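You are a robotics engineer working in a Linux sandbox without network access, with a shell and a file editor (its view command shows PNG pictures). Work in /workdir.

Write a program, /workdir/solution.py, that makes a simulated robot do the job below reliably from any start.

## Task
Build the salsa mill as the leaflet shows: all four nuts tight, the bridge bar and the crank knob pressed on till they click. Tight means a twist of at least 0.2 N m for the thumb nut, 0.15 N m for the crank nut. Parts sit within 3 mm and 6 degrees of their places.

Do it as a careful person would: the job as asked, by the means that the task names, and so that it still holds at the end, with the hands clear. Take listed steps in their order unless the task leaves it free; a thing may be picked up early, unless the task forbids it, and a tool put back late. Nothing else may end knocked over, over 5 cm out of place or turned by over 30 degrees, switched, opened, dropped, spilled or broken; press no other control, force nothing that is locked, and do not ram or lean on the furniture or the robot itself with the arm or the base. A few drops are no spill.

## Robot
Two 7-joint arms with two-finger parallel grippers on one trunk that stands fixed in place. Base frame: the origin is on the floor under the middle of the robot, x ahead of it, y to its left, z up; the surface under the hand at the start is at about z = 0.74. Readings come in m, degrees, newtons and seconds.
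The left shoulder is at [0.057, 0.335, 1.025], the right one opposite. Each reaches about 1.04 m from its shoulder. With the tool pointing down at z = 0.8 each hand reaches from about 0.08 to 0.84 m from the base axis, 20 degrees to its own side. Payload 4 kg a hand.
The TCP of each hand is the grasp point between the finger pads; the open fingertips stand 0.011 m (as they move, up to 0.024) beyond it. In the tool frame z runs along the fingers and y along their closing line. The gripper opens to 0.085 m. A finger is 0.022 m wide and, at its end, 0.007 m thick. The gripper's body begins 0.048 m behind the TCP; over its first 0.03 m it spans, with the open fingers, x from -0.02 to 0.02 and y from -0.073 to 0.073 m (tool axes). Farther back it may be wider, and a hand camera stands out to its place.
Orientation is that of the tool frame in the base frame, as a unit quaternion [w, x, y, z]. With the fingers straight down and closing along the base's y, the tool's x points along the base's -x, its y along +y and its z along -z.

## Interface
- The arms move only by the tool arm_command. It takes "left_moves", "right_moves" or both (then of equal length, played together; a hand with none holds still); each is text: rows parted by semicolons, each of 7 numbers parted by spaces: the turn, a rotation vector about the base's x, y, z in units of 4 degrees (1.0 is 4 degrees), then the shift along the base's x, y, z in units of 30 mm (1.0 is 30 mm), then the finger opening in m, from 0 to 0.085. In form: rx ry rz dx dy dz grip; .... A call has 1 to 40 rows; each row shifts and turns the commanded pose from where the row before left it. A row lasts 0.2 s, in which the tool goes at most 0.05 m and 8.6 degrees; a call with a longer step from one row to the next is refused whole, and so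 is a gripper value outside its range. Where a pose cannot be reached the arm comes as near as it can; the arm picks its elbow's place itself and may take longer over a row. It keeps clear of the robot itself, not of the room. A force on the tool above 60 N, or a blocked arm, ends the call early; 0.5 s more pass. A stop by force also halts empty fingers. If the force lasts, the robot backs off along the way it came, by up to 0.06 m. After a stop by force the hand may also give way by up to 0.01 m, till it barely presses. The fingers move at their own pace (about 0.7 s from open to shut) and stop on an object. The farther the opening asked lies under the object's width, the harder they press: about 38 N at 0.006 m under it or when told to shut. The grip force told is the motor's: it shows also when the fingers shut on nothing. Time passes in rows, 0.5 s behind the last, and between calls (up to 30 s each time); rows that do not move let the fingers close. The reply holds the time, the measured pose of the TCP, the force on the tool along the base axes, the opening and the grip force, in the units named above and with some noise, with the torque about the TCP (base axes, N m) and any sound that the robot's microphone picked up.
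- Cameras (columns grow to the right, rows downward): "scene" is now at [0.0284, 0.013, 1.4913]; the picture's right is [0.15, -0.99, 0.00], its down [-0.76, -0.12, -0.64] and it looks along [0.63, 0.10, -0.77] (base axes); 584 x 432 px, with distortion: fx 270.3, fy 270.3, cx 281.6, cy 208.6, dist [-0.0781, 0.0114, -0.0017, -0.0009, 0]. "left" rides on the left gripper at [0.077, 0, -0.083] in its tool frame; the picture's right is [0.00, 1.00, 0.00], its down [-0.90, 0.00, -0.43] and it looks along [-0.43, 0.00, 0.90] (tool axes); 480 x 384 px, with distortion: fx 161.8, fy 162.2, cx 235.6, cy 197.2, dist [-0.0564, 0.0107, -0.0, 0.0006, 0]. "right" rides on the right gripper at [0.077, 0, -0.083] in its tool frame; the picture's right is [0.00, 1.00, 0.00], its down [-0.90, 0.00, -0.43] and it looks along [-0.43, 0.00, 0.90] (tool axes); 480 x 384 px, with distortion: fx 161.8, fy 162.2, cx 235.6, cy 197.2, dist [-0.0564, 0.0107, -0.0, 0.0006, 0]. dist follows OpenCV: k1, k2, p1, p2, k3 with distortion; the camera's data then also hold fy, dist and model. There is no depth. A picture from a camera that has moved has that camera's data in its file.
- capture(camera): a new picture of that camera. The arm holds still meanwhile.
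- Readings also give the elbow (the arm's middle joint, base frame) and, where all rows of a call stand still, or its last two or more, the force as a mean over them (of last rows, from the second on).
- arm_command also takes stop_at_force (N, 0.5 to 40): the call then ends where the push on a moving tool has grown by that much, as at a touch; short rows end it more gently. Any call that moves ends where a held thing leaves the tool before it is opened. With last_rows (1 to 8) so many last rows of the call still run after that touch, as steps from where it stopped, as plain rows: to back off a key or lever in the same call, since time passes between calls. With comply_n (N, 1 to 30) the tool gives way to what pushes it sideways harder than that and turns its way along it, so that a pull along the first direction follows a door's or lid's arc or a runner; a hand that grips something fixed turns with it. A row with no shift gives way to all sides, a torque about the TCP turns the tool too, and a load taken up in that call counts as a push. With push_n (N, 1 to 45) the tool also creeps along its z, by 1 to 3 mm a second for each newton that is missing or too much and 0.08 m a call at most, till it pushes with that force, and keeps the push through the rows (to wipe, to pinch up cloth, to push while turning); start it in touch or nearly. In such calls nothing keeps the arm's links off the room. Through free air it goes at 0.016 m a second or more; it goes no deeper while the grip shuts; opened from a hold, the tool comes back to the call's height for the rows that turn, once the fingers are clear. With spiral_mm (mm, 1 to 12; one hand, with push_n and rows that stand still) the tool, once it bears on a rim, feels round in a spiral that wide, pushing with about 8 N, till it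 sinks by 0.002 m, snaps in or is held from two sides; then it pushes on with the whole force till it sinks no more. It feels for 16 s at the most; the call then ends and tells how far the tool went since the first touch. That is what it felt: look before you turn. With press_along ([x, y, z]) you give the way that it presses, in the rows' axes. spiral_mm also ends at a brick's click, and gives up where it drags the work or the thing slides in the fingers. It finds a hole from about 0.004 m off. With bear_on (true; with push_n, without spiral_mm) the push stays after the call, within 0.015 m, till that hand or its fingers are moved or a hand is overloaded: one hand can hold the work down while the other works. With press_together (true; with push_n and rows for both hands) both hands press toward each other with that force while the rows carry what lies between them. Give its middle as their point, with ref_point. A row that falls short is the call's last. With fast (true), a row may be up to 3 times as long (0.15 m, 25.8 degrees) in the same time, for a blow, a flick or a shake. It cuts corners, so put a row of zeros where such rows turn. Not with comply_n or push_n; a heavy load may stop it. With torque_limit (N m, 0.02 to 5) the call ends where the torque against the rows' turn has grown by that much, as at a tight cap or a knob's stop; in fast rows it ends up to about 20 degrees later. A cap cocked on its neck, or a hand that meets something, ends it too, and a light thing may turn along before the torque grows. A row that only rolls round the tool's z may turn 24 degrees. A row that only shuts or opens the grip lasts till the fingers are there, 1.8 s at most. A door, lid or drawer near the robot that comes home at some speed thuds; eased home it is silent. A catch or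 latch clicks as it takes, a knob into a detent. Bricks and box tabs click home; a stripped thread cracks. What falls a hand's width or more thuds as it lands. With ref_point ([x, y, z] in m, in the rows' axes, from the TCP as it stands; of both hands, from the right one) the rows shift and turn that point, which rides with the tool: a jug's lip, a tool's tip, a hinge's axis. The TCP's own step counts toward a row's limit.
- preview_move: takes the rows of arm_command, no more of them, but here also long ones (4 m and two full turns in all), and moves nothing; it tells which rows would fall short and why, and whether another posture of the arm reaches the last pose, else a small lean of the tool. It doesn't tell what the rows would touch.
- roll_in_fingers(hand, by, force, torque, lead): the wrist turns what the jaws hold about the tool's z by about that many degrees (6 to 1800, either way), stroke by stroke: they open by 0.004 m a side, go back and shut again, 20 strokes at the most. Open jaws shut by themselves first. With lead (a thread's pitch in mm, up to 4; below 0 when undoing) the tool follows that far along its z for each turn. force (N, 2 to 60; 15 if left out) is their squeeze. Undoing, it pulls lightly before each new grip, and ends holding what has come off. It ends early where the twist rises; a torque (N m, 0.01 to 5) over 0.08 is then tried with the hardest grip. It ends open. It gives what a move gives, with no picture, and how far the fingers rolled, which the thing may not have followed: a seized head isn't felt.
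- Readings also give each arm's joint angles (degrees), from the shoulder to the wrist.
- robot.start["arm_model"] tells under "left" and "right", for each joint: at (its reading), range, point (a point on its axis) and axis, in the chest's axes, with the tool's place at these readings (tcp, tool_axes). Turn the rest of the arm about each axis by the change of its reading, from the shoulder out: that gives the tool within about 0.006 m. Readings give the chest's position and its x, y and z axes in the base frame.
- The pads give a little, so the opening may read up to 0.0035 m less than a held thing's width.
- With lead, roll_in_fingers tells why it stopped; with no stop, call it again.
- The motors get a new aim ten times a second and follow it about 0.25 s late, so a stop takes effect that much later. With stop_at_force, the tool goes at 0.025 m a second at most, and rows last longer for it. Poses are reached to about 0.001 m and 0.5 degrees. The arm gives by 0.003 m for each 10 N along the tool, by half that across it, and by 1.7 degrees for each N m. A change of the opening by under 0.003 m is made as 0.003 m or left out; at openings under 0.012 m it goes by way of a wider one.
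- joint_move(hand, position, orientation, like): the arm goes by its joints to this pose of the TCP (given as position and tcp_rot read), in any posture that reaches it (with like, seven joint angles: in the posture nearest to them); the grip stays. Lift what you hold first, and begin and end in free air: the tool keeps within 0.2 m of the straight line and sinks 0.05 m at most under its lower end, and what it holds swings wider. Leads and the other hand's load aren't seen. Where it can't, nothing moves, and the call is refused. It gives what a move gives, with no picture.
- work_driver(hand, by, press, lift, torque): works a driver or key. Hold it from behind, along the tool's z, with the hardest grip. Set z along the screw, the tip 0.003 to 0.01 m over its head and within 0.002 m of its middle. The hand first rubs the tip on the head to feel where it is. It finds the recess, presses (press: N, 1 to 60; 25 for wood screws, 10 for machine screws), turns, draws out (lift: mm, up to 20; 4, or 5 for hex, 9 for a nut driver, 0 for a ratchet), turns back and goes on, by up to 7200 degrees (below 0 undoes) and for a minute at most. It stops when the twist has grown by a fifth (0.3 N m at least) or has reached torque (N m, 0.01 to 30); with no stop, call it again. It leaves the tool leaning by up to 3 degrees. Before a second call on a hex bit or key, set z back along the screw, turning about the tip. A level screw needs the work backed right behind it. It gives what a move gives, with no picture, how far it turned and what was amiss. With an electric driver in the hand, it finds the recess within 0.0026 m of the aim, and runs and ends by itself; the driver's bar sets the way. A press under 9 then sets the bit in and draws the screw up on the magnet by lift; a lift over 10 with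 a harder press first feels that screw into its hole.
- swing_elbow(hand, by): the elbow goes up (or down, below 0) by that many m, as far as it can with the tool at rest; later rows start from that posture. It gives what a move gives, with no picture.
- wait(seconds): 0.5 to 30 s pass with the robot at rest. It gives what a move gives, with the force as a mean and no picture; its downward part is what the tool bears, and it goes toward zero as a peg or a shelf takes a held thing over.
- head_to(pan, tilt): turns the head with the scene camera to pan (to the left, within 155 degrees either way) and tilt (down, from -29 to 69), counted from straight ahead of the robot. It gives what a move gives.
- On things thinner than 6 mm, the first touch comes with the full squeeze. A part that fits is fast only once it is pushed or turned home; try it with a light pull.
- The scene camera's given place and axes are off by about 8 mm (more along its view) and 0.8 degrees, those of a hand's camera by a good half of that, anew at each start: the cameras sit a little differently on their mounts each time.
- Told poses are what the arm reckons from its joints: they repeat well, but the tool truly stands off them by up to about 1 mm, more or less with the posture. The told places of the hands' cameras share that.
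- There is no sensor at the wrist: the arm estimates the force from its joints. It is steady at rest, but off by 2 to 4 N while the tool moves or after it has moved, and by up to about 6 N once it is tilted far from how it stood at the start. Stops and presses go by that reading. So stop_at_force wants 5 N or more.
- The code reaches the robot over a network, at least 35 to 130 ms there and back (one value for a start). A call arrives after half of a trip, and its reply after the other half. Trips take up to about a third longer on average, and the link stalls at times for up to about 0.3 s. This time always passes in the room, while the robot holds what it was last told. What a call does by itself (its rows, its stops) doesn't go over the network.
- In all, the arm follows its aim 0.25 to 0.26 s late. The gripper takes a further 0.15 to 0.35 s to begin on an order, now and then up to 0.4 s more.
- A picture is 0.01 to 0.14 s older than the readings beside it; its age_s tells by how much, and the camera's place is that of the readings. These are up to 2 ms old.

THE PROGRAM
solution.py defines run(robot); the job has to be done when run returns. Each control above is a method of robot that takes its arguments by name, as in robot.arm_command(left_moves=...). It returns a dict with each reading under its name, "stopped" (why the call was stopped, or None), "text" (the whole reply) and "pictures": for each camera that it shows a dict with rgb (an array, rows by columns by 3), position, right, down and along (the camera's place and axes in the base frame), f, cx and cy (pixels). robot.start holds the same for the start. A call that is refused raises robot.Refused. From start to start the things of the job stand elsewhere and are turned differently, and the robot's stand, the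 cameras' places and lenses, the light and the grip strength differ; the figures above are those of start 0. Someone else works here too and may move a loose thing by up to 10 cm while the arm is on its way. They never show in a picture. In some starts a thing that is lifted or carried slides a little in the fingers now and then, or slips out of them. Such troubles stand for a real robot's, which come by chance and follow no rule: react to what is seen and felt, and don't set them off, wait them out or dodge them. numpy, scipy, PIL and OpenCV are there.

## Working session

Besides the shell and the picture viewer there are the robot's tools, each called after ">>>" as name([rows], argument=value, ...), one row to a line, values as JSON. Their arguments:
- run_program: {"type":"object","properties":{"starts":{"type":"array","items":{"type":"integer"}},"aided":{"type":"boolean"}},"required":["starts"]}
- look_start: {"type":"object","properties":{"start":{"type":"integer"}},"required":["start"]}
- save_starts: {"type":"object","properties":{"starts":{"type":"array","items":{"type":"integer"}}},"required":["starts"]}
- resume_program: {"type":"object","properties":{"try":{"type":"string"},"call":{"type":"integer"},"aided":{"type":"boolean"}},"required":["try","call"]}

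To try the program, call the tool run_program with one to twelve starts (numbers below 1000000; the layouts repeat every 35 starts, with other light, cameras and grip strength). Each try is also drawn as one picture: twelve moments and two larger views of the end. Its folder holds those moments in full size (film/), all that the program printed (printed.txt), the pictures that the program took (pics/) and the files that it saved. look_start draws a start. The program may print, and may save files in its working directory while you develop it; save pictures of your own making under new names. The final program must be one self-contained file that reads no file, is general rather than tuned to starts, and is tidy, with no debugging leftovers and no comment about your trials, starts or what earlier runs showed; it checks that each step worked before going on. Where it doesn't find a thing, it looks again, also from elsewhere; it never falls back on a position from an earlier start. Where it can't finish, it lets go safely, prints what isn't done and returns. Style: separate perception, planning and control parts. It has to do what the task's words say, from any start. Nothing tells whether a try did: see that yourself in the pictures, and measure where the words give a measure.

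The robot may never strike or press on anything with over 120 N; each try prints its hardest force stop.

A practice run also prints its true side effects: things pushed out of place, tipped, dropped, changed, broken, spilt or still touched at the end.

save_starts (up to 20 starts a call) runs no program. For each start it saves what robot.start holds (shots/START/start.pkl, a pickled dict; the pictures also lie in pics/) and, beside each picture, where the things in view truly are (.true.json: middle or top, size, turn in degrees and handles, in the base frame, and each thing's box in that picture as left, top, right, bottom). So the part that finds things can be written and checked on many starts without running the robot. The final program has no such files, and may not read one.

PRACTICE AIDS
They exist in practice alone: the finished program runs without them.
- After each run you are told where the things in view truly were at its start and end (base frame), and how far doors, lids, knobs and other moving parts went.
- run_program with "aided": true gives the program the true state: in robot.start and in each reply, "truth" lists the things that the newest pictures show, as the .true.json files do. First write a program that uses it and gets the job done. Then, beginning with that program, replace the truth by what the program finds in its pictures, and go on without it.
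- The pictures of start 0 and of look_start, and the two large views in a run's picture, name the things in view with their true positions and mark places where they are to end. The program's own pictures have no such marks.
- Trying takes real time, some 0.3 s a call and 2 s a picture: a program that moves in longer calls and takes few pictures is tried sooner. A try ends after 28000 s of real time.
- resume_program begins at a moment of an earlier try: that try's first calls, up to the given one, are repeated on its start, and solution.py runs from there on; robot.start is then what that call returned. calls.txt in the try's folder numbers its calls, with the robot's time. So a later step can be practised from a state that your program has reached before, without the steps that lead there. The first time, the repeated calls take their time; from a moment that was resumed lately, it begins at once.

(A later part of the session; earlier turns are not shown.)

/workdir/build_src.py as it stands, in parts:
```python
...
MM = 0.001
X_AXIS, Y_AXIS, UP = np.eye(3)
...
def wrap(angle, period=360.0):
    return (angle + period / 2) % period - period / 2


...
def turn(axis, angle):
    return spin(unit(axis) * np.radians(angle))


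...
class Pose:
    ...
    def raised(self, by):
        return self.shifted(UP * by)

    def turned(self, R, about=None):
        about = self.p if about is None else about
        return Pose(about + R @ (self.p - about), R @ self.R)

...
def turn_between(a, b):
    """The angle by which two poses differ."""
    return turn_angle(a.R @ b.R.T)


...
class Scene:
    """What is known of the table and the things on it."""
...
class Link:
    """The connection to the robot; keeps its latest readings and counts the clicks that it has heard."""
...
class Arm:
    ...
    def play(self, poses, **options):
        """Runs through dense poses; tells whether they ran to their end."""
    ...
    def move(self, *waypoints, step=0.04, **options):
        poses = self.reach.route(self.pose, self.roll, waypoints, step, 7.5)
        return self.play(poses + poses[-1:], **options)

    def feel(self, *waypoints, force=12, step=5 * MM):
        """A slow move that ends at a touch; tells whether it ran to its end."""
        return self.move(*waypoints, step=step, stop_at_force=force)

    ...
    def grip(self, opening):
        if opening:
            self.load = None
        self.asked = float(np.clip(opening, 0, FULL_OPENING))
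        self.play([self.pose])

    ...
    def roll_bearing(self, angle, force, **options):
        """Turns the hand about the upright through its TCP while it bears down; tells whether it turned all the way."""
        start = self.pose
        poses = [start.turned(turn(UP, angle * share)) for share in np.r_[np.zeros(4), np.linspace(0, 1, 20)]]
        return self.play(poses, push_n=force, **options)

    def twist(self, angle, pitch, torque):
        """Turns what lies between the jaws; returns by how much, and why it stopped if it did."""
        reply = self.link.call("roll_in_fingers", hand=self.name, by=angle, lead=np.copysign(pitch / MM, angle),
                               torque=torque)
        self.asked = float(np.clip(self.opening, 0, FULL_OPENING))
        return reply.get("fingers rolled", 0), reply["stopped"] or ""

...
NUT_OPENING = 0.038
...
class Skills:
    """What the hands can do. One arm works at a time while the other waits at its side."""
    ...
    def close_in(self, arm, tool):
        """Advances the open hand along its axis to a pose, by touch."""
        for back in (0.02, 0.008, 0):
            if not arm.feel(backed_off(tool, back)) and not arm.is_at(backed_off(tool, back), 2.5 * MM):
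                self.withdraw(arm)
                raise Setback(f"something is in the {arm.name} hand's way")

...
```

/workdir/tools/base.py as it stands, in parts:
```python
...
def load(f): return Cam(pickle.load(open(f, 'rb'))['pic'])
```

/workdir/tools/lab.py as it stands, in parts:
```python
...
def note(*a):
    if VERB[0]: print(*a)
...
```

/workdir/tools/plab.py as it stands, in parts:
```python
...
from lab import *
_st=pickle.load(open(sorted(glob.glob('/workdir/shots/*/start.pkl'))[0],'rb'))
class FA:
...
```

```bash
cd /workdir; cat src/p_arm.py; cat tools/x_stair.py; ls runs | tail -40
```

```text
# ======================================================================================
# Control: one arm
# ======================================================================================

class Setback(Exception):
    """A step did not go as planned; the job may look again and retry."""


class Dropped(Setback):
    """A thing has slipped out of the fingers."""

    def __init__(self, thing):
        super().__init__(f"the {thing.kind.name} slipped out of the fingers")
        self.thing = thing


class Link:
    """The connection to the robot; keeps its latest readings and counts the clicks that it has heard."""

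    def __init__(self, robot):
        self.robot, self.readings, self.clicks = robot, robot.start, 0

    def call(self, name, **arguments):
        try:
            reply = getattr(self.robot, name)(**arguments)
        except self.robot.Refused as refusal:
            raise Setback(f"{name} was refused: {refusal}") from refusal
        if "left_position" in reply:
            self.readings = reply
        sounds = [line for line in reply.get("text", "").splitlines() if line.startswith("heard")]
        self.clicks += any("snap" in line or "click" in line for line in sounds)
        return reply


class Arm:
    """One arm with its gripper and camera. Each move starts from the measured pose, and so makes up for the last."""

    MOST_ROWS = 40

    def __init__(self, link, name):
        self.link, self.name, self.side = link, name, 1 if name == "left" else -1
        start = link.robot.start
        self.reach = Reach(start["arm_model"][name], Pose(start["chest position"], np.array(start["chest axes"]).T))
        self.camera, self.load = Camera(), None
        self.asked = min(self.opening, FULL_OPENING)

    def reading(self, key):
        return self.link.readings[f"{self.name}_{key}"]

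    @property
    def pose(self):
        w, x, y, z = self.reading("tcp_rot")
        return Pose(self.reading("position"), Rotation.from_quat([x, y, z, w]).as_matrix())

    @property
    def opening(self):
        return self.reading("gripper_width")

    @property
    def force(self):
        return np.array(self.reading("wrist_force"))

    @property
    def roll(self):
        return self.reading("joint angles")[6] * self.reach.roll_sense

    @property
    def is_wound_up(self):
        """Whether the shoulder's joints have wandered so far that the first one may soon meet its end."""
        _, forward, twist = self.reading("joint angles")[:3]
        return forward < 0 or abs(twist) > 75

    def is_at(self, pose, distance=4 * MM, angle=3):
        return norm(self.pose.p - pose.p) < distance and turn_between(self.pose, pose) < angle

    def body(self, opening):
        """Points on the hand, as it is and at another opening, and on its load, in the tool's frame."""
        parts = [hand_at(width).skin[::3] for width in (self.opening, self.opening if self.load else opening)]
        return np.vstack(parts + ([self.load.hold.apply(self.load.thing.kind.shape.cloud[::3])] if self.load else []))

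    def rows(self, poses):
        rows = []
        for before, after in zip(poses, poses[1:]):
            numbers = [*np.degrees(rotvec_of(after.R @ before.R.T)) / 4, *(after.p - before.p) / 0.03, self.asked]
            rows.append(" ".join(f"{number:.5f}" for number in numbers))
        return {f"{self.name}_moves": "; ".join(rows)}

    def play(self, poses, **options):
        """Runs through dense poses; tells whether they ran to their end."""
        poses = [self.pose, *poses]
        for first in range(0, len(poses) - 1, self.MOST_ROWS):
            reply = self.link.call("arm_command", **self.rows(poses[first:first + self.MOST_ROWS + 1]), **options)
            if self.load:
                load = self.load
                load.thing.pose = self.pose @ load.hold
                if "left the tool" in reply["text"] or self.opening < MM:
                    self.load = None
                    raise Dropped(load.thing)
            if reply["stopped"] or "out of reach" in reply["text"]:
                return False
        return True

    def move(self, *waypoints, step=0.04, **options):
        poses = self.reach.route(self.pose, self.roll, waypoints, step, 7.5)
        return self.play(poses + poses[-1:], **options)

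    def feel(self, *waypoints, force=12, step=5 * MM):
        """A slow move that ends at a touch; tells whether it ran to its end."""
        return self.move(*waypoints, step=step, stop_at_force=force)

    def unwind(self, tool):
        """Goes by the joints to a pose in free air, into the posture with the elbow up; stays if there is no way."""
        x, y, z, w = Rotation.from_matrix(tool.R).as_quat()
        inward = -self.side * azimuth(tool.p - self.reach.shoulder)
        like = [inward, 25, 0, 80, 0, 75, self.reach.posture(tool)[4] * self.reach.roll_sense]
        with contextlib.suppress(Setback):
            self.link.call("joint_move", hand=self.name, position=tool.p.tolist(), orientation=[w, x, y, z], like=like)
        note("unwind", self.name, self.reading("joint angles"))  #DEV

    def can_follow(self, waypoints):
        poses = self.reach.route(self.pose, self.roll, waypoints, 0.15, 40)
        try:
            return "every row is in reach" in self.link.call("preview_move", **self.rows([self.pose, *poses]))["text"]
        except Setback:
            return True

    def grip(self, opening):
        if opening:
            self.load = None
        self.asked = float(np.clip(opening, 0, FULL_OPENING))
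        self.play([self.pose])

    def search_hole(self, radius):
        """Bears down lightly and feels round in a spiral till the load sinks."""
        self.play([self.pose] * 3, push_n=10, spiral_mm=radius / MM, press_along=[0, 0, -1])

    def roll_bearing(self, angle, force, **options):
        """Turns the hand about the upright through its TCP while it bears down; tells whether it turned all the way."""
        start = self.pose
        poses = [start.turned(turn(UP, angle * share)) for share in np.r_[np.zeros(4), np.linspace(0, 1, 20)]]
        return self.play(poses, push_n=force, **options)

    def twist(self, angle, pitch, torque):
        """Turns what lies between the jaws; returns by how much, and why it stopped if it did."""
        reply = self.link.call("roll_in_fingers", hand=self.name, by=angle, lead=np.copysign(pitch / MM, angle),
                               torque=torque)
        self.asked = float(np.clip(self.opening, 0, FULL_OPENING))
        return reply.get("fingers rolled", 0), reply["stopped"] or ""

    def look(self):
        self.link.call("wait", seconds=0.5)
        picture = self.link.call("capture", camera=self.name)["pictures"][self.name]
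        return View(picture, self.camera, self.reading("position"), self.opening)

def _fc3(self, crank, nut):
    def slacken():
        with self.hands.at_nut(nut, nut.pose.p[2], crank) as (arm, tool, _):
            out = []
            for t in (0.12, 0.17, 0.23, 0.30, 0.40, 0.55):
                rolled, why = arm.twist(-50, CRANK_THREAD.pitch, t); out.append((t, rolled))
                arm.feel(tool)
                if abs(rolled) > 45: break
            note('X stair', out)
            return arm.twist(-200, CRANK_THREAD.pitch, 1)
    def skew():
        return self.persist("see how the crank sits", lambda: self.hands.gauge_crank(crank), 3)
    self.tighten(nut, CRANK_THREAD, crank)
    for i in range(5):
        if abs(skew()) < 4.8 and i > 1:
            break
        self.persist("slacken the crank nut", slacken, 4)
        self.tighten(nut, CRANK_THREAD, crank, skew())
Job.fasten_crank = _fc3
023_start21
023_start22
023_start23
023_start24
023_start46
024_start22
025_start35
025_start36
025_start38
025_start39
025_start40
025_start41
025_start42
025_start43
025_start44
025_start50
025_start59
025_start81
026_start116
026_start47
026_start51
026_start52
026_start53
026_start54
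026_start55
026_start74
026_start75
026_start77
027_start55
028_start55
029_start25
029_start26
029_start27
029_start28
029_start29
029_start30
029_start31
029_start32
029_start33
029_start34
```

```bash
cd /workdir; cat tools/devx.py; cat tools/x_crank.py; tail -60 runs/028_start55/solution.py
```

```text
# ---- development only ----
import pickle, os, time
np.set_printoptions(precision=4, suppress=True, linewidth=170)
_call = Link.call
_N = [0, time.time()]
def _logged(self, name, **kw):
    r = _call(self, name, **kw)
    _N[0] += 1
    if r.get('truth'): self.truth = r['truth']
    with open('trace.txt', 'a') as f:
        if name == 'preview_move':
            if 'every row is in reach' not in r['text']: print(f"#{_N[0]} preview", r['text'][:400].replace('\n', ' | '), file=f)
        elif name != 'capture':
            h = 'left' if 'left_moves' in kw or kw.get('hand') == 'left' else 'right' if 'right_moves' in kw or 'hand' in kw else getattr(self, 'h', 'left')
            self.h = h
            extra = [l for l in r['text'].split('\n') if not l.startswith(('left_', 'right_', 't:', 'chest', 'head', 'left joints allow', 'right joints allow'))]
            opts = ' '.join(f'{k[:4]}={v}' for k, v in kw.items() if not k.endswith('_moves') and k != 'hand')
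            n = kw.get(h + '_moves', '').count(';') + 1
            print(f"#{_N[0]} t={r['t']:.0f} {h[0]} {name[:4]}{n} {opts} p={mm(r[h+'_position'], 1)} F={r[h+'_wrist_force']} Tz={r[h+'_torque'][2]} w={r[h+'_gripper_width']*1e3:.1f} q={[round(x) for x in r[h+'_joint angles']]}", extra or '', file=f)
        else:
            print(f"#{_N[0]} pic {kw['camera'][0]}", file=f)
    if name == 'capture':
        h = kw['camera']; os.makedirs('v', exist_ok=True); a = getattr(self, 'arms', {}).get(h)
        pickle.dump({'pic': r['pictures'][h], 'tcp': self.readings.get(h+'_position'), 'w': self.readings.get(h+'_gripper_width'), 'hand': h,
                     'mount': a and (a.camera.mount.p, a.camera.mount.R), 'grey': a and a.camera.grey, 'truth': r.get('truth'),
                     'things': [(t.kind.name, t.pose.p, t.pose.R, t.host and _S[0].things.index(t.host)) for t in _S[0].things],
                     'bounds': (_S[0].low, _S[0].high),
                     'load': a and a.load and (_S[0].things.index(a.load.thing), a.load.hold.p, a.load.hold.R, a.load.pinched, a.load.width)}, open(f'v/{_N[0]:04d}.pkl', 'wb'))
    return r
Link.call = _logged
_init = Arm.__init__
def _init2(self, link, name, *a):
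    _init(self, link, name, *a); link.arms = {**getattr(link, 'arms', {}), name: self}
Arm.__init__ = _init2
_S = []
_sinit = Scene.__init__
def _sinit2(self): _sinit(self); _S.append(self)
Scene.__init__ = _sinit2
def mm(v, d=0): return '(' + ' '.join(f'{x*1e3:.{d}f}' for x in np.ravel(v)) + ')'
def note(*a):
    with open('trace.txt', 'a') as f: print(f'== #{_N[0]} [{time.time()-_N[1]:.0f}/{time.process_time():.0f}]', *[str(x).replace('np.float64', '') for x in a], file=f)

def _truth(self, arm=None):
    if arm: arm.look()
    T = {t['name']: t for t in self.link.truth}
    try:
        r = T['carrier ring']['yaw']; c = wrap(T['crank arm']['yaw'] - r); ro = wrap(T['paddle rotor']['yaw'] - r, 180)
        return f"c{c:.0f} r{ro:.0f} rel{c - ro:.0f} n{wrap(T['crank nut']['yaw'] - r - ro):.0f}"
    except KeyError as e:
        return f'? {e}'
_rc = Skills.reseat_crank
def _rc2(self, arm, holder, angle):
    before = _truth(self, arm); _rc(self, arm, holder, angle)
    note('X reseat', round(angle, 1), before, '->', _truth(self, arm))
Skills.reseat_crank = _rc2
_gc = Skills.gauge_crank
def _gc2(self, crank):
    s = _gc(self, crank); note('X gauge', round(s, 1), _truth(self)); return s
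Skills.gauge_crank = _gc2
import numpy as np
from scipy.spatial.transform import Rotation
def run(robot):
    s = robot.start
    crank = s['t'] > 1500
    hand = 'right' if crank else 'left'
    name = 'crank nut' if crank else 'thumb nut'
    lead = 1.0 if crank else 1.25
    st = {'r': s}
    def yaw():
        w, x, y, z = st['r'][hand + '_tcp_rot']; R = Rotation.from_quat([x, y, z, w]).as_matrix()
        return np.degrees(np.arctan2(R[1, 0], R[0, 0]))
    def truth():
        T = robot.capture(camera=hand)['truth']; p = np.array(st['r'][hand + '_position'])
        n = min((t for t in T if t['name'] == name), key=lambda t: np.linalg.norm(np.array(t['centre']) - p))
        o = {t['name']: t['yaw'] for t in T}
        return f"n{n['yaw']:.0f}" + (f" r{o.get('paddle rotor')} c{o.get('crank arm')}" if crank else f" b{o.get('mill base')}")
    def cmd(rows, **k):
        st['r'] = robot.arm_command(**{hand + '_moves': '; '.join(rows)}, **k); return st['r']
    def heard(): return ' '.join(l for l in st['r']['text'].splitlines() if l.startswith('heard'))
    def tz():
        return np.mean([robot.wait(seconds=0.5)[hand + '_torque'][2] for _ in range(4)])
    def steps(step, count, limit):
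        cmd(['0 0 0 0 0 0 0']); t0, y0 = tz(), yaw(); out = []
        for i in range(count):
            cmd([f'0 0 {step / 4} 0 0 0 0', '0 0 0 0 0 0 0']); h = heard(); t = tz() - t0
            out.append(f"{(yaw() - y0 + 180) % 360 - 180:.0f}:{t:.2f} {truth()} {h}")
            if abs(t) > limit: break
        print('steps', step, ' | '.join(out))
        cmd(['0 0 0 0 0 0 0.04']); print('  open', truth())
        cmd([f'0 0 {-step / 4} 0 0 0 0.04'] * (i + 1))
    def roll(by, torque):
        st['r'] = r = robot.roll_in_fingers(hand=hand, by=by, lead=np.copysign(lead, by), torque=torque)
        print('roll', by, torque, r.get('fingers rolled'), r['stopped'], heard(), truth())
    print('start', truth())
    def down():
        for t in (0.26, 0.26, 0.26, 0.35, 0.35, 0.45, 0.45):
            roll(360, t)
    down()
    for t in (0.1, 0.15, 0.2, 0.3, 0.4, 0.6):
        roll(-40, t)
        if abs(st['r'].get('fingers rolled', 0)) > 35: break
    roll(-150, 1)
    down()
    for t in (0.55, 0.7, 1.0):
        roll(200, t)
## Run 018 (aided, 10 starts): 8 built. Failures: 12 (bar not found after its board was moved), 15 (knob ended on floor).
Rotor ends ~7 deg behind crank (backlash); hopper/sieve pushed 3-4 mm off base axis by crank-nut tightening.
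tools/sm.py RUN (oddities), tools/nt.sh RUN PATTERN before after [k] [all], tools/ed.py (sub)
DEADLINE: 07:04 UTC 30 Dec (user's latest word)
```

```bash
cd /workdir; cat runs/028_start55/printed.txt | cut -c1-200; echo ----; cat runs/027_start55/printed.txt | cut -c1-600
```

```text
start n-81 r-85.0 c101.0
roll 360 0.26 37.0 the twist at the wrist rose to the torque asked for  n-125 r-86.0 c101.0
roll 360 0.26 2.0 the twist at the wrist rose to the torque asked for  n-139 r-87.0 c100.0
roll 360 0.26 2.0 the twist at the wrist rose to the torque asked for  n-151 r-87.0 c99.0
roll 360 0.35 2.0 the twist at the wrist rose to the torque asked for  n-156 r-90.0 c98.0
roll 360 0.35 1.0 the twist at the wrist rose to the torque asked for  n-157 r-90.0 c98.0
roll 360 0.45 8.0 the twist at the wrist rose to the torque asked for  n-158 r-90.0 c98.0
roll 360 0.45 2.0 the twist at the wrist rose to the torque asked for  n-159 r-90.0 c98.0
roll -40 0.1 -2.0 the twist at the wrist rose to the torque asked for  n-154 r-89.0 c99.0
roll -40 0.15 -2.0 the twist at the wrist rose to the torque asked for  n-148 r-88.0 c99.0
roll -40 0.2 -2.0 the twist at the wrist rose to the torque asked for  n-141 r-88.0 c100.0
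roll -40 0.3 -2.0 the twist at the wrist rose to the torque asked for  n-134 r-84.0 c102.0
roll -40 0.4 -2.0 the twist at the wrist rose to the torque asked for  n-125 r-82.0 c103.0
roll -40 0.6 -40.0 None  n-86 r-82.0 c103.0
roll -150 1 -150.0 None  n65 r-76.0 c102.0
roll 360 0.26 182.0 the twist at the wrist rose to the torque asked for  n-131 r-89.0 c99.0
roll 360 0.26 8.0 the twist at the wrist rose to the torque asked for  n-147 r-89.0 c98.0
roll 360 0.26 2.0 the twist at the wrist rose to the torque asked for  n-150 r-90.0 c98.0
roll 360 0.35 2.0 the twist at the wrist rose to the torque asked for  n-153 r-90.0 c98.0
roll 360 0.35 1.0 the twist at the wrist rose to the torque asked for  n-153 r-90.0 c98.0
roll 360 0.45 2.0 the twist at the wrist rose to the torque asked for  n-154 r-89.0 c98.0
roll 360 0.45 2.0 the twist at the wrist rose to the torque asked for  n-156 r-90.0 c98.0
roll 200 0.55 7.0 the twist at the wrist rose to the torque asked for  n-160 r-90.0 c98.0
roll 200 0.7 38.0 the twist at the wrist rose to the torque asked for  n-161 r-90.0 c98.0
roll 200 1.0 161.0 the grip shut on nothing  n-166 r-89.0 c98.0
----
start n-44 b96.0
roll 720 0.35 11.0 the twist at the wrist rose to the torque asked for  n-59 b96.0
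steps 3 3:-0.00 n-57 b96.0  | 6:0.09 n-54 b96.0  | 9:0.19 n-51 b96.0  | 12:0.00 n-48 b96.0  | 15:0.08 n-45 b96.0  | 18:0.21 n-42 b96.0  | 21:0.07 n-39 b96.0  | 24:0.22 n-36 b96.0  | 27:0.10 n-33 b96.0  | 30:0.09 n-30 b96.0  | 33:0.08 n-27 b96.0  | 36:0.13 n-24 b96.0 
  open n-24 b96.0
steps -3 -3:-0.02 n-27 b96.0  | -6:0.06 n-30 b96.0  | -9:0.05 n-33 b96.0  | -12:0.15 n-36 b96.0  | -15:0.07 n-39 b96.0  | -18:-0.04 n-42 b96.0  | -21:0.15 n-45 b96.0  | -24:0.13 n-48 b96.0  | -27:0.07 n-51 b96.0  | -30:0.18 n-54 b96.0  | -32:0.26 n-57 b96.0  | -36:0.21 n-60 b96.0  | -38:0.24 n-63 b96.0  | -41:0.24 n-65 b96.0  | -44:0.06 n-67 b96.0  | -47:0.16 n-68 b96.0  | -50:0.08 n-69 b96.0  | -54:0.23 n-70 b96.0  | -56:0.03 n-70 b96.0  | -59:0.15 n-70 b96.0 
  open n-70 b96.0
steps 3 2:0.01 n-68 b96.0  | 5:-0.14 n-65 b96.0  | 8:-0.03 n-61 b96.0  | 11:-0.03 n-58 b96.0  | 14:0.19 n-56 b96.0  | 17:-0.01 n-52 b96.0  | 21:0.08 n-49 b96.0  | 23:-0.13 n-47 b96.0  | 27:-0.01 n-43 b96.0  | 30:-0.03 n-40 b96.0  | 33:0.03 n-37 b96.0  | 36:0.01 n-34 b96.0 
  open n-34 b96.0
roll 720 0.35 11.0 the twist at the wrist rose to the torque asked for  n-53 b96.0
roll 720 0.35 2.0 the twist at the wrist rose to the torque asked for  n-59 b96.0
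roll 720 0.45499999999999996 2.0 the twist at the wrist rose to the torque asked for  n-65 b96.0
roll 720 0.595 415.0 the twist at the wrist rose to the torque asked for  n-79 b96.0
roll 720 0.77 706.0 None  n-85 b96.0
roll 720 1.0499999999999998 90.0 it turns too hard, or the strokes slip, at about 0.70 N m  n-86 b96.0
roll 720 1.4 710.0 None  n-89 b96.0
roll 720 2.0999999999999996 180.0 it turns too hard, or the strokes slip, at about 0.69 N m  n-89 b96.0
```

```bash
cd /workdir; cat > tools/nutseq.py <<'EOF'
import sys, re, glob
for d in sorted(glob.glob(f'runs/{sys.argv[1]}_start*')):
    out = []; on = False
    for l in open(d + '/trace.txt'):
        if 'inspected crank nut' in l: on = True
        if not on: continue
        if ' roll' in l and l.startswith('#'):
            by = re.search(r'by=(-?\d+)', l).group(1); tq = re.search(r'torq=([\d.]+)', l).group(1)
            m = re.search(r'fingers rolled: (-?[\d.]+)', l)
            out.append(f"{m.group(1) if m else '?'}{'T' if 'rose to the torque' in l else ''}")
        elif l.startswith('==') and any(k in l for k in ('stroke', 'skew', 'X ', 'SETBACK')):
            out.append('[' + ' '.join(l.split()[3:])[:70] + ']')
    print(d[5:], ' '.join(out))
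EOF
python3 tools/nutseq.py 029; python3 tools/nutseq.py 026 | cut -c1-1500
```

```text
029_start25 720.0 720.0 720.0 21.0T 8.0T -250.0 [stroke 130 0] [stroke 227 1] [stroke 239 2] 53.0T 11.0T
029_start26 720.0 720.0 720.0 21.0T 2.0T -250.0 [stroke 130 0] [stroke 220 1] [stroke 230 2] 48.0T 11.0T
029_start27 720.0 720.0 720.0 18.0T 18.0T -250.0 [stroke 130 0] [stroke 152 0] [stroke 241 1] [stroke 248 2] 2.0T 2.0T -250.0 [stroke 130 0] [stroke 238 1] [stroke 246 2]
029_start28 720.0 720.0 720.0 21.0T 2.0T -250.0 [stroke 130 0] [stroke 185 0] [stroke 228 1] [stroke 232 2] 2.0T 2.0T -250.0 [stroke 130 0] [stroke 231 1] [stroke 246 2]
029_start29 720.0 720.0 720.0 21.0T 1.0T
029_start30 720.0 720.0 720.0 21.0T 2.0T -250.0 [stroke 96 0] [stroke 192 0] [stroke 219 1] [stroke 222 2] 11.0T 2.0T -250.0 [stroke 130 0] [stroke 224 1] [stroke 286 2]
029_start31 720.0 720.0 720.0 27.0T 2.0T -250.0 [stroke 130 0] [stroke 255 1] [stroke 384 1] [stroke 390 2] 2.0T 2.0T
029_start32 720.0 720.0 720.0 38.0T 2.0T -250.0 [stroke 130 0] [stroke 189 0] [stroke 213 0] [stroke 236 1] [stroke 336 2] 3.0T 2.0T
029_start33 720.0 720.0 720.0 21.0T 2.0T
029_start34 720.0 720.0 720.0 21.0T 2.0T
026_start116 [X inject 62 c61 r61 rel0 n88] [SETBACK the mill has moved] 720.0 720.0 720.0 9.0T [X gauge 3.3 c16 r13 rel3 n88] -50.0 [X stair [(0.12, -50.0)]] -200.0 [X gauge -5.1 c19 r24 rel-5 n-33] [stroke 130 0] [stroke 45 1] [stroke 65 2] [stroke 18 3] [X reseat 5.1 c19 r24 rel-5 n-33 -> c21 r24 rel-3 n70] 134.0T 1.0T [X gauge -3.0 c16 r19 rel-3 n-67] 0.0T -1.0T -1.0T -50.0 [X stair [(0.12, 0.0), (0.17, -1.0), (0.23, -1.0), (0.3, -50.0)]] -200.0 [X gauge -7.0 c17 r24 rel-7 n-180] [stroke 89 1] [stroke 2 2] [X reseat 7.0 c17 r24 rel-7 n-180 -> c24 r24 rel0 n86] 134.0T 1.0T [X gauge 0.8 c25 r24 rel1 n-72]
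026_start47 720.0 720.0 720.0 18.0T [X gauge -0.0 c9 r8 rel1 n24] -50.0 [X stair [(0.12, -50.0)]] -200.0 [X gauge -4.9 c11 r16 rel-5 n-94] [stroke 12 1] [stroke 19 2] [X reseat 4.9 c11 r14 rel-3 n-95 -> c11 r14 rel-3 n-124] 197.0T 11.0T [X gauge 1.7 c4 r3 rel1 n22] -50.0 [X stair [(0.12, -50.0)]] -200.0 [X gauge -5.8 c8 r13 rel-5 n-98] [stroke 89 1] [stroke 13 2] [X reseat 5.8 c9 r14 rel-5 n-97 -> c12 r12 rel0 n153] 113.0T 17.0T [X gauge -0.2 c12 r11 rel1 n23]
026_start51 720.0 720.0 720.0 12.0T [X gauge 6.1 c-9 r-16 rel7 n146] -50.0 [X stair [(0.12, -50.0)]] -200.0 [X gauge -5.0 c-7 r-2 rel-5 n22] [stroke 130 0] [stroke 11 1] [stroke 110 2] [stroke 3 3] [X reseat 5.0 c-6 r-5 rel-1 n21 -> c-3 r-5 rel2 n149] 9.0T [X gauge 9.7 c-3 r-13 rel10 n148] -50.0 [X stair [(0.12, -50.0)]] -200.0 [X gauge -5.1 c-1 r4 rel-5 n20] [stroke 79 1] [stroke 130 0] [stroke 55 1] [stroke 12 2] [X reseat 5.1 c1 r6 rel-5 n20 -> c1 r-1 rel2 n146] 8.0T [X gauge 9.5 c-3 r-13 rel10 n147] -50.0 [X stair [(0.12, -50.0)]] -200.0 [X gauge -4.9 c-1 r4 rel-5 n18] [stroke 130 0] [stroke 102 1] [stroke 14 2] [X reseat 4.9 c0 r5 rel-5 n18 -> c0 r-1 rel1 n148] 12.0T [X gauge 9.9 c-3 r-14 rel11 n148] -50.0 [X stair [(0.12, -50.0)]] -200.0 [X gauge -4.7 c-2 r3 rel-5 n19] [stroke 116 1] [stroke 130 0] [stroke 12 1] [stroke 17 2] [X reseat 4.7 c-2 r3 rel-5 n20 -> c-1 r-5 rel4 n148] 9.0T [X gauge 8.7 c-3 r-13 rel10 n148] -50.0 [X stair [(0.12, -50.0)]] -200.0 [X gauge -4.4 c-3 r2 rel-5 n21] [stroke 130 0] [stroke 19 1] [stroke 15 2] [X reseat 4.4 c-2 r3 rel-5 n21 -> c2 r3 rel-1 n-131] 71.0T
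026_start52 
026_start53 720.0 720.0 720.0 32.0T [X gauge 5.8 c-5 r-10 rel5 n-77] -50.0 [X stair [(0.12, -50.0)]] -200.0 [X gauge -5.3 c-5 r0 rel-5 n161] [stroke 130 0] [stroke 82 1] [stroke 26 2] [stroke 3 3] [X reseat 5.3 c-4 r-1 rel-3 n161 -> c-2 r1 rel-3 n-71] 128.0T 2.0T [X gauge -1.7 c-3 r-1 rel-2 n136] -2.0T -2.0T -2.0T -2.0T -50.0 [X stair [(0.12, -2.0), (0.17, -2.0), (0.23, -2.0), (0.3, -2.0), (0.4, ] -200.0 [X gauge -6.6 c3 r9 rel-6 n-9] [stroke 35 1] [stroke 13 2] [X reseat 6.6 c0 r7 rel-7 n-9 -> c4 r6 rel-2 n-58] 152.0T 2.0T [X gauge 0.9 c2 r0 rel2 n152]
026_start54 720.0 720.0 720.0 21.0T [X gauge 0.5 c-6 r-6 rel0 n129] -50.0 [X stair [(0.12, -50.0)]] -200.0 [X gauge -5.1 c-4 r2 rel-6 n8] [stroke 130 0] [stroke 119 1] [stroke 3 2] [X reseat 5.1 c-5 r-1 rel-4 n9 -> c-4 r-4 rel0 n134] 9.0T [X gauge 7.3 c-9 r-17 rel8 n132] -50.0 [X stair [(0.12, -50.0)]] -200.0 [X gauge -4.4 c-6 r-1 rel-5 n7] [stroke 130 0] [stroke 108 1] [stroke 37 2] [stroke 9 3] [X reseat 4.4 c-6 r-3 rel-3 n7 -> c-7 r-10 rel3 n133] [SETBACK something is in the left hand's way] 2.0T [X gauge 9.7 c-10 r-19 rel9 n135] -50.0 [X stair [(0.12, -50.0)]] -200.0 [X gauge -5.0 c-8 r-3 rel-5 n9] [stroke 130 0] [stroke 126 1] [stroke 7 2] [X reseat 5.0 c-7 r-3 rel-4 n9 -> c-8 r-7 rel-1 n133] [SETBACK something is in the left hand's way] [SETBACK something is in the left hand's way] 11.0T [X gauge 7.3 c-16 r-24 rel8 n133] -50.0 [X stair [(0.12, -50.0)]] -200.0 [X gauge 5.4 c-16 r-20 rel4 n17] [stroke 130 0] [stroke 101 1] [stroke 27 2] [stroke 4 3] [X reseat -5.4 c-16 r-21 rel5 n16 -> c-27 r-33 rel6 n133] 2.0T [X gauge 10.2 c-20 r-30 rel10 n132] -2.0T -50.0 [X stair [(0.12, -2.0), (0.17, -50.0)]] -200.0 [X gauge 4.7 c-20 r-24 rel4 n31] [stroke 130 0] [stroke 130 0] [stroke 23 1] [stroke 10 2] [X reseat -4.7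 c-19 r-24 rel5 n31 -> c-27 r-24 rel-3 n123] 2.0T
026_start55 720.0 720.0 720.0 31.0T [X gauge 7.6 c-3 r-10 rel7 n144] -50.0 [X stair [(0.12, -50.0)]] -200.0 [X gauge -5.4 c-1 r4 rel-5 n18] [stroke 130 0] [stroke 110 1] [stroke 81 2] [stroke 21 3] [X reseat 5.4 c-2 r3 rel-5 n19 -> c2 r2 rel0 n65] 37.0T [X gauge 0.6 c2 r2 rel0 n17] -2.0T -2.0T -2.0T -2.0T -2.0T -17.0T [X stair [(0.12, -2.0), (0.17, -2.0), (0.23, -2.0), (0.3, -2.0), (0.4, ] -200.0 [X gauge 0.3 c7 r7 rel0 n103] [stroke 11 1] [stroke 4 2] [X reseat -0.3 c7 r7 rel0 n103 -> c7 r7 rel0 n96] 17.0T [X gauge 0.8 c6 r6 rel0 n74]
026_start74 720.0 720.0 720.0 32.0T [X gauge 5.7 c-1 r-7 rel6 n6] -50.0 [X stair [(0.12, -50.0)]] -200.0 [X gauge -4.4 c3 r8 rel-5 n-118] [stroke 48 1] [stroke 36 2] [stroke 51 3] [stroke 54 4] [stroke 24 5] [X reseat 4.4 c3 r8 rel-5 n-118 -> c-1 r4 rel-5 n53] 43.0T [X gauge -1.9 c4 r6 rel-2 n17] -50.0 [X stair [(0.12, -50.0)]] -200.0 [X gauge -4.9 c6 r11 rel-5 n-87] [stroke 47 1] [stroke 27 2] [stroke 30 3] [stroke 25 4] [X reseat 4.9 c6 r11 rel-5 n-87 -> c8 r12 rel-4 n149] 148.0T 2.0T [X gauge 7.4 c1 r-6 rel7 n-18] [SETBACK something is in the left hand's way] -2.0T -50.0 [X stair [(0.12, -2.0), (0.17, -50.0)]] -200.0 [X gauge -5.2 c3 r9 rel-6 n-139] [stroke 46 1] [stroke 19 2] [X reseat 5.2 c6 r10 rel-4 n-139 -> c9 r13 rel-4 n154] 141.0T 12.0T [X gauge 1.2 c5 r4 rel1 n-11]
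026_start75 720.0 720.0 720.0 19.0T [X gauge 1.6 c-5 r-6 rel1 n161] -50.0 [X stair [(0.12, -50.0)]] -200.0 [X gauge -3.3 c-4 r2 rel-6 n42] [stroke 129 0] [stroke 106 1] [stroke 45 2] [stroke 33 3] [stroke 4 4] [X reseat 3.3 c-5 r0 rel-5 n42 -> c-4 r-1 rel-3 n97] 2.0T [X gauge -3.2 c-9 r-6 rel-3 n84] -2.0T 0.0 -50.0 [X stair [(0.12, -2.0), (0.17, 0.0), (0.23, -50.0)]] -200.0 [X gauge -4.0 c-8 r-2 rel-6 n-27] [stroke 130 0] [stroke 48 1] [stroke 12 2] [X reseat 4.0 c-7 r-3 rel-4 n-27 -> c-5 r-2 rel-3 n151] 126.0T 2.0T [X gauge -4.0 c-10 r-7 rel-3 n9]
026_start77 720.0 720.0 720.0 21.0T [X gauge 5.8 c-5 r-11 rel6 n140] -50.0 [X stair [(0.12, -50.0)]] -200.0 [X gauge -2.4 c-3 r2 rel-5 n15] [stroke 55 1] [stroke 63 2] [stroke 103 3] [stroke 16 4] [X reseat 2.4 c-1 r1 rel-2 n15 -> c-6 r-2 rel-4 n148] 12.0T [X gauge -2.8 c-10 r-7 rel-3 n136] -50.0 [X stair [(0.12, -50.0)]] -200.0 [X gauge -8.7 c-7 r-1 rel-6 n18] [stroke 77 1] [stroke 46 2] [stroke 102 3] [stroke 35 4] [stroke 35 5] [stroke 8 6] [X reseat 8.7 c-4 r-2 rel-2 n18 -> c-8 r-10 rel2 n105] 2.0T [X gauge 2.7 c-12 r-14 rel2 n104]
```

```bash
cd /workdir; cat > tools/thumbseq.py <<'EOF'
import sys, re, glob
for d in sorted(glob.glob(f'runs/{sys.argv[1]}_start*')):
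    out = []
    for l in open(d + '/trace.txt'):
        if 'inspected crank nut' in l: break
        if ' roll' in l and l.startswith('#'):
            m = re.search(r'fingers rolled: (-?[\d.]+)', l)
            out.append(f"{float(m.group(1)) if m else -1:.0f}{'T' if 'rose to the torque' in l else 'S' if 'too hard' in l else ''}")
        elif 'inspected thumb' in l and out and out[-1] != '|': out.append('|')
    print(d[5:], ' '.join(out).replace('720 720 720', '6t'))
EOF
python3 tools/thumbseq.py 029; python3 tools/thumbseq.py 026; head -3 runs/028_start55/calls.txt | cut -c1-200; ls runs/028_start55; grep -n "roll" runs/028_start55/calls.txt | head -30 | cut -c1-160
```

```text
029_start25 6t 11T 2T 1T | 6t 35T 1T 180 | 6t 29T 2T 180
029_start26 6t 31T 11T 57T | 6t 31T 8T 1T | 6t 17T 1T 22T
029_start27 6t 2T 1T 2T | 6t 27T 2T 1T | 6t 1T 2T 180
029_start28 6t 11T 1T 2T | 6t 44T 1T 1T | 6t 21T 1T 180
029_start29 6t 17T 2T 2T | 6t 37T 1T 72T | 6t 30T 2T 1T
029_start30 6t 11T 2T 17T | 6t 11T 1T 22T | 6t 31T 11T 29T
029_start31 6t 31T 10T 180 | 6t 41T 17T 180 | 6t 31T 57T 119T
029_start32 6t 2T 1T 2T | 6t 31T 10T 1T | 6t 11T 2T 1T
029_start33 6t 11T 21T 1T | 6t 11T 21T 1T | 6t 31T 8T 2T
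029_start34 6t 21T 636 289T 21T 180 | 6t 306 2T 2T 180 | 6t 11T 624T 194T 193T 373T 360T 416 58T 2T 180
026_start116 6t 31T | 6t 31T | 6t 86T
026_start47 6t 322 17T | 6t 32T | 6t 61T
026_start51 6t 21T | 6t 201T 10T | 6t 11T
026_start52 6t 48T | 6t 48T | 6t 6t 6t 6t 6t 6t 6t 6t 6t 6t 6t 6t 6t 6t 6t 6t
026_start53 6t 11T | 6t 37T | 6t 21T
026_start54 6t 11T | 6t 31T | 6t 11T
026_start55 6t 11T | 6t 25T | 6t 30T
026_start74 6t 87T | 6t 41T | 6t 27T
026_start75 6t 21T | 6t 31T | 6t 17T
026_start77 6t 21T | 6t 41T | 6t 32T
1 6.4 s arm_command
2 12.8 s arm_command
3 20.3 s joint_move
calls.txt
film
film.png
pics
printed.txt
solution.py
380:380 835.0 s roll_in_fingers
382:382 891.3 s roll_in_fingers
384:384 947.7 s roll_in_fingers
386:386 966.1 s roll_in_fingers
434:434 1090.9 s roll_in_fingers
436:436 1147.3 s roll_in_fingers
438:438 1203.1 s roll_in_fingers
440:440 1222.2 s roll_in_fingers
488:488 1344.1 s roll_in_fingers
490:490 1399.9 s roll_in_fingers
492:492 1456.1 s roll_in_fingers
494:494 1475.8 s roll_in_fingers
792:792 2160.0 s roll_in_fingers
794:794 2221.3 s roll_in_fingers
796:796 2282.2 s roll_in_fingers
799:799 2297.6 s roll_in_fingers
801:801 2310.2 s roll_in_fingers
803:803 2322.7 s roll_in_fingers
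805:805 2335.4 s roll_in_fingers
807:807 2347.8 s roll_in_fingers
809:809 2360.8 s roll_in_fingers
811:811 2373.3 s roll_in_fingers
813:813 2385.9 s roll_in_fingers
815:815 2398.4 s roll_in_fingers
817:817 2410.8 s roll_in_fingers
819:819 2423.7 s roll_in_fingers
821:821 2437.1 s roll_in_fingers
823:823 2443.9 s roll_in_fingers
825:825 2466.2 s roll_in_fingers
827:827 2484.6 s roll_in_fingers
```

```bash
cd /workdir; python3 - <<'EOF'
import pickle, glob, re
for s in (55, 53, 116):
    d = f'runs/026_start{s}'
    notes = [(int(re.match(r'== #(\d+)', l).group(1)), l.strip()) for l in open(d + '/trace.txt') if 'X gauge' in l]
    for n, l in notes:
        p = pickle.load(open(f'{d}/v/{n:04d}.pkl', 'rb'))
        T = {t['name']: t for t in p['truth']}
        print(s, l.split(']')[1], [(k[:9], T[k]['centre'], T[k].get('size')) for k in ('crank nut', 'crank arm', 'paddle rotor') if k in T])
print(T['crank nut'])
EOF
```

```text
55  X gauge 7.6 c-3 r-10 rel7 n144 [('crank nut', [0.554, 0.086, 0.939], [0.028, 0.028, 0.016]), ('crank arm', [0.552, 0.117, 0.937], [0.086, 0.022, 0.032]), ('paddle ro', [0.554, 0.085, 0.898], [0.09, 0.026, 0.086])]
55  X gauge -5.4 c-1 r4 rel-5 n18 [('crank nut', [0.554, 0.086, 0.939], [0.028, 0.028, 0.016]), ('crank arm', [0.551, 0.118, 0.935], [0.086, 0.022, 0.032]), ('paddle ro', [0.554, 0.086, 0.898], [0.09, 0.026, 0.086])]
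55  X gauge 0.6 c2 r2 rel0 n17 [('crank nut', [0.555, 0.086, 0.939], [0.028, 0.028, 0.016]), ('crank arm', [0.55, 0.117, 0.937], [0.086, 0.022, 0.032]), ('paddle ro', [0.555, 0.086, 0.898], [0.09, 0.026, 0.086])]
55  X gauge 0.3 c7 r7 rel0 n103 [('crank nut', [0.556, 0.087, 0.939], [0.028, 0.028, 0.016]), ('crank arm', [0.548, 0.117, 0.936], [0.086, 0.022, 0.032]), ('paddle ro', [0.556, 0.086, 0.898], [0.09, 0.026, 0.086])]
55  X gauge 0.8 c6 r6 rel0 n74 [('crank nut', [0.556, 0.086, 0.939], [0.028, 0.028, 0.016]), ('crank arm', [0.548, 0.117, 0.937], [0.086, 0.022, 0.032]), ('paddle ro', [0.556, 0.086, 0.898], [0.09, 0.026, 0.086])]
53  X gauge 5.8 c-5 r-10 rel5 n-77 [('crank nut', [0.571, 0.007, 0.939], [0.028, 0.028, 0.016]), ('crank arm', [0.585, -0.022, 0.937], [0.086, 0.022, 0.032]), ('paddle ro', [0.571, 0.007, 0.898], [0.09, 0.026, 0.086])]
53  X gauge -5.3 c-5 r0 rel-5 n161 [('crank nut', [0.572, 0.006, 0.939], [0.028, 0.028, 0.016]), ('crank arm', [0.586, -0.023, 0.935], [0.086, 0.022, 0.032]), ('paddle ro', [0.572, 0.007, 0.898], [0.09, 0.026, 0.086])]
53  X gauge -1.7 c-3 r-1 rel-2 n136 [('crank nut', [0.572, 0.007, 0.939], [0.028, 0.028, 0.016]), ('crank arm', [0.587, -0.021, 0.936], [0.086, 0.022, 0.032]), ('paddle ro', [0.572, 0.008, 0.898], [0.09, 0.026, 0.086])]
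53  X gauge -6.6 c3 r9 rel-6 n-9 [('crank nut', [0.569, 0.007, 0.939], [0.028, 0.028, 0.016]), ('crank arm', [0.586, -0.02, 0.936], [0.086, 0.022, 0.032]), ('paddle ro', [0.569, 0.008, 0.898], [0.09, 0.026, 0.086])]
53  X gauge 0.9 c2 r0 rel2 n152 [('crank nut', [0.571, 0.008, 0.939], [0.028, 0.028, 0.016]), ('crank arm', [0.588, -0.019, 0.937], [0.086, 0.022, 0.032]), ('paddle ro', [0.571, 0.008, 0.898], [0.09, 0.026, 0.086])]
116  X gauge 3.3 c16 r13 rel3 n88 [('crank nut', [0.544, 0.102, 0.939], [0.028, 0.028, 0.016]), ('crank arm', [0.554, 0.071, 0.936], [0.086, 0.022, 0.032]), ('paddle ro', [0.544, 0.102, 0.898], [0.09, 0.026, 0.086])]
116  X gauge -5.1 c19 r24 rel-5 n-33 [('crank nut', [0.544, 0.102, 0.939], [0.028, 0.028, 0.016]), ('crank arm', [0.555, 0.072, 0.935], [0.086, 0.022, 0.032]), ('paddle ro', [0.544, 0.103, 0.898], [0.09, 0.026, 0.086])]
116  X gauge -3.0 c16 r19 rel-3 n-67 [('crank nut', [0.546, 0.102, 0.939], [0.028, 0.028, 0.016]), ('crank arm', [0.555, 0.072, 0.937], [0.086, 0.022, 0.032]), ('paddle ro', [0.546, 0.102, 0.898], [0.09, 0.026, 0.086])]
116  X gauge -7.0 c17 r24 rel-7 n-180 [('crank nut', [0.546, 0.102, 0.939], [0.028, 0.028, 0.016]), ('crank arm', [0.556, 0.071, 0.936], [0.086, 0.022, 0.032]), ('paddle ro', [0.546, 0.102, 0.898], [0.09, 0.026, 0.086])]
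116  X gauge 0.8 c25 r24 rel1 n-72 [('crank nut', [0.546, 0.101, 0.939], [0.028, 0.028, 0.016]), ('crank arm', [0.56, 0.073, 0.937], [0.086, 0.022, 0.032]), ('paddle ro', [0.546, 0.101, 0.898], [0.09, 0.026, 0.086])]
{'name': 'crank nut', 'centre': [0.546, 0.101, 0.939], 'size': [0.028, 0.028, 0.016], 'yaw': -137.0, 'tilt': 0, 'foot_top_z': [0.931, 0.947]}
```

```bash
cd /workdir; sed -n 794,799p runs/028_start55/calls.txt; grep -n "roll" runs/026_start55/trace.txt | sed -n 13,17p | cut -c1-260; grep -n "^THUMB_NUT\|^CRANK_NUT" -A2 src/c_models.py
python3 - <<'EOF'
import pickle, glob, json
import numpy as np
s = pickle.load(open(sorted(glob.glob('shots/*/start.pkl'))[0], 'rb'))
def plain(x):
    if isinstance(x, dict): return {k: plain(v) for k, v in x.items()}
    if isinstance(x, (list, tuple, np.ndarray)): return [plain(v) for v in x]
    return x.item() if hasattr(x, 'item') else x
open('tools/x_model.py', 'w').write('\nMODEL = ' + repr(plain(s['arm_model'])) + '\n')
EOF
cat > tools/x_probe2.py <<'EOF'

def run(robot):
    robot.start['arm_model'] = MODEL
    robot.start.setdefault('chest position', [0, 0, 1.025]); robot.start.setdefault('chest axes', np.eye(3).tolist())
    link = Link(robot); hands = Skills(link, Scene()); holder, arm = hands.arms
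    holder.asked = 0.01
    tool = arm.pose
    def truth():
        T = {t['name']: t for t in robot.capture(camera='right')['truth']}
        ro = T['paddle rotor']['yaw']
        if not hasattr(truth, 'r'): truth.r = ro
        ro = truth.r + wrap(ro - truth.r, 180)
        truth.rel = wrap(T['crank arm']['yaw'] - ro, 180); truth.n = wrap(T['crank nut']['yaw'] - ro)
        return f"n{truth.n:.0f} rel{truth.rel:.0f}"
    def say(*a): print(*a, flush=True); note(*a)
    def stroke(angle, rate, **k):
        start = arm.pose; count = min(int(abs(angle) / rate), 39)
        free = arm.play([start.turned(turn(UP, np.sign(angle) * rate * i)) for i in range(1, count + 1)], **k)
        return f"{turn_between(arm.pose, start):.0f}{'' if free else 'T'}", free
    def regrip(back):
        arm.grip(NUT_OPENING); arm.move(arm.pose.raised(0.04))
        pose = tool.turned(turn(UP, back)); arm.move(pose.raised(0.02)); hands.close_in(arm, pose); arm.grip(0)
    def stair():
        regrip(-40); out = []
        for limit in (0.07, 0.11, 0.15, 0.2, 0.27, 0.35):
            text, free = stroke(24, 1, torque_limit=limit); out.append(f"{limit}:{text}")
            if free: break
        return 'undo ' + ' '.join(out) + ' ' + truth()
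    def slack_to(n):
        for _ in range(3):
            truth(); need = wrap(n - truth.n - 90) + 90
            if abs(need) < 6: break
            regrip(-np.clip(need, -110, 110) / 2); stroke(np.clip(need, -110, 110), 4 if abs(need) > 20 else 1)
        return truth()
    say('start', truth())
    for limit in (0.07, 0.15, 0.27, 0.4, None):
        regrip(45); a = truth()
        text, _ = stroke(-78, 2, **({'torque_limit': limit} if limit else {}))
        say('slow', limit, a, '->', text, truth(), '|', stair(), '| slack', slack_to(0))
    for torques in ([0.27], [0.27, 0.27], [0.27, 0.27, 0.35], [0.27, 0.27, 0.45]):
        arm.grip(NUT_OPENING); arm.move(arm.pose.raised(0.04)); arm.move(tool.raised(0.02)); hands.close_in(arm, tool); out = []
        for t in torques:
            rolled, why = arm.twist(180, 1 * MM, t); out.append(f"{t}:{rolled}{'T' if why else ''} {truth()}"); arm.feel(tool)
        say('roll', *out, '|', stair(), '| slack', slack_to(0))
    for push, nip in ((20, 0), (20, 20), (35, 20), (35, 39), (20, 39)):
        slack_to(60); out = []; stops = 0
        for k in range(5):
            regrip(65); arm.roll_bearing(0, push, bear_on=True)
            if k == 0:
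                truth(); holder.move(holder.pose.turned(turn(UP, -truth.rel), arm.pose.p))
            start = arm.pose; free = arm.roll_bearing(-130, push, torque_limit=0.27); stops += not free
            out.append(f"{turn_between(arm.pose, start):.0f}{'' if free else 'T'} {truth()},")
            if stops == 2: break
        if nip:
            regrip(30); arm.roll_bearing(0, push, bear_on=True); arm.roll_bearing(-nip, push); out.append('nip ' + truth())
        arm.grip(NUT_OPENING); arm.move(arm.pose.raised(0.04))
        say('push', push, nip, *out, '|', stair())
EOF
tools/mk.sh dev tools/x_model.py tools/x_probe2.py
```

```text
794 2221.3 s roll_in_fingers
795 2222.3 s arm_command
796 2282.2 s roll_in_fingers
797 2283.2 s arm_command
798 2283.2 s capture
799 2297.6 s roll_in_fingers
1020:#792 t=2160 r roll1 by=720 lead=1.0 torq=0.26 p=(554.5 86.5 960.1) F=[-0.1, -0.3, 0.1] Tz=-0.14 w=40.8 q=[38, 52, -6, 40, 4, 87, 4] ['fingers rolled: 720.0', 'strokes: 6']
1022:#794 t=2221 r roll1 by=720 lead=1.0 torq=0.26 p=(554.8 86.5 959.0) F=[0.8, 0.9, -0.4] Tz=-0.01 w=40.3 q=[38, 53, -7, 39, 5, 88, 2] ['fingers rolled: 720.0', 'strokes: 6']
1024:#796 t=2282 r roll1 by=720 lead=1.0 torq=0.26 p=(554.7 86.0 959.3) F=[-1.2, -0.8, -1.8] Tz=-0.18 w=41.6 q=[37, 52, -8, 40, 6, 88, 2] ['fingers rolled: 720.0', 'strokes: 6']
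1026:#798 t=2297 r roll1 by=720 lead=1.0 torq=0.26 p=(553.6 88.8 961.4) F=[0.6, -1.6, -1.2] Tz=-0.11 w=41.6 q=[37, 53, -11, 40, 9, 88, 20] ['fingers rolled: 31.0', 'strokes: 2', 'stopped: the twist at the wrist rose to the torque asked for']
1068:#830 t=2380 r roll1 by=-50 lead=-1.0 torq=0.12 p=(553.6 86.1 960.4) F=[0.8, 0.1, -0.9] Tz=-0.06 w=41.6 q=[34, 54, -21, 40, 16, 88, 49] ['fingers rolled: -50.0', 'strokes: 1']
57:THUMB_NUT = Kind("thumb nut", "brass", nut_shape(4.4, 12.5), rests=(0, 90, 180), count=3)
58-HOPPER = Kind("hopper", "steel", Shape([
59-    Lathe([(43.6, 0), (52, 0), (54, 3), (54, 20), (61, 20), (61, 23), (57, 24), (67.6, 60), (64.5, 60), (51.2, 20),
--
79:CRANK_NUT = Kind("crank nut", "black", nut_shape(3.6, 13.2), rests=(0, 90, 180))
80-PARTS = [BASE, RING, BAR, HOPPER, BOWL, SIEVE, CRANK, LEG, ROTOR, KNOB, THUMB_NUT, CRANK_NUT, SPRING]
81-
built
```

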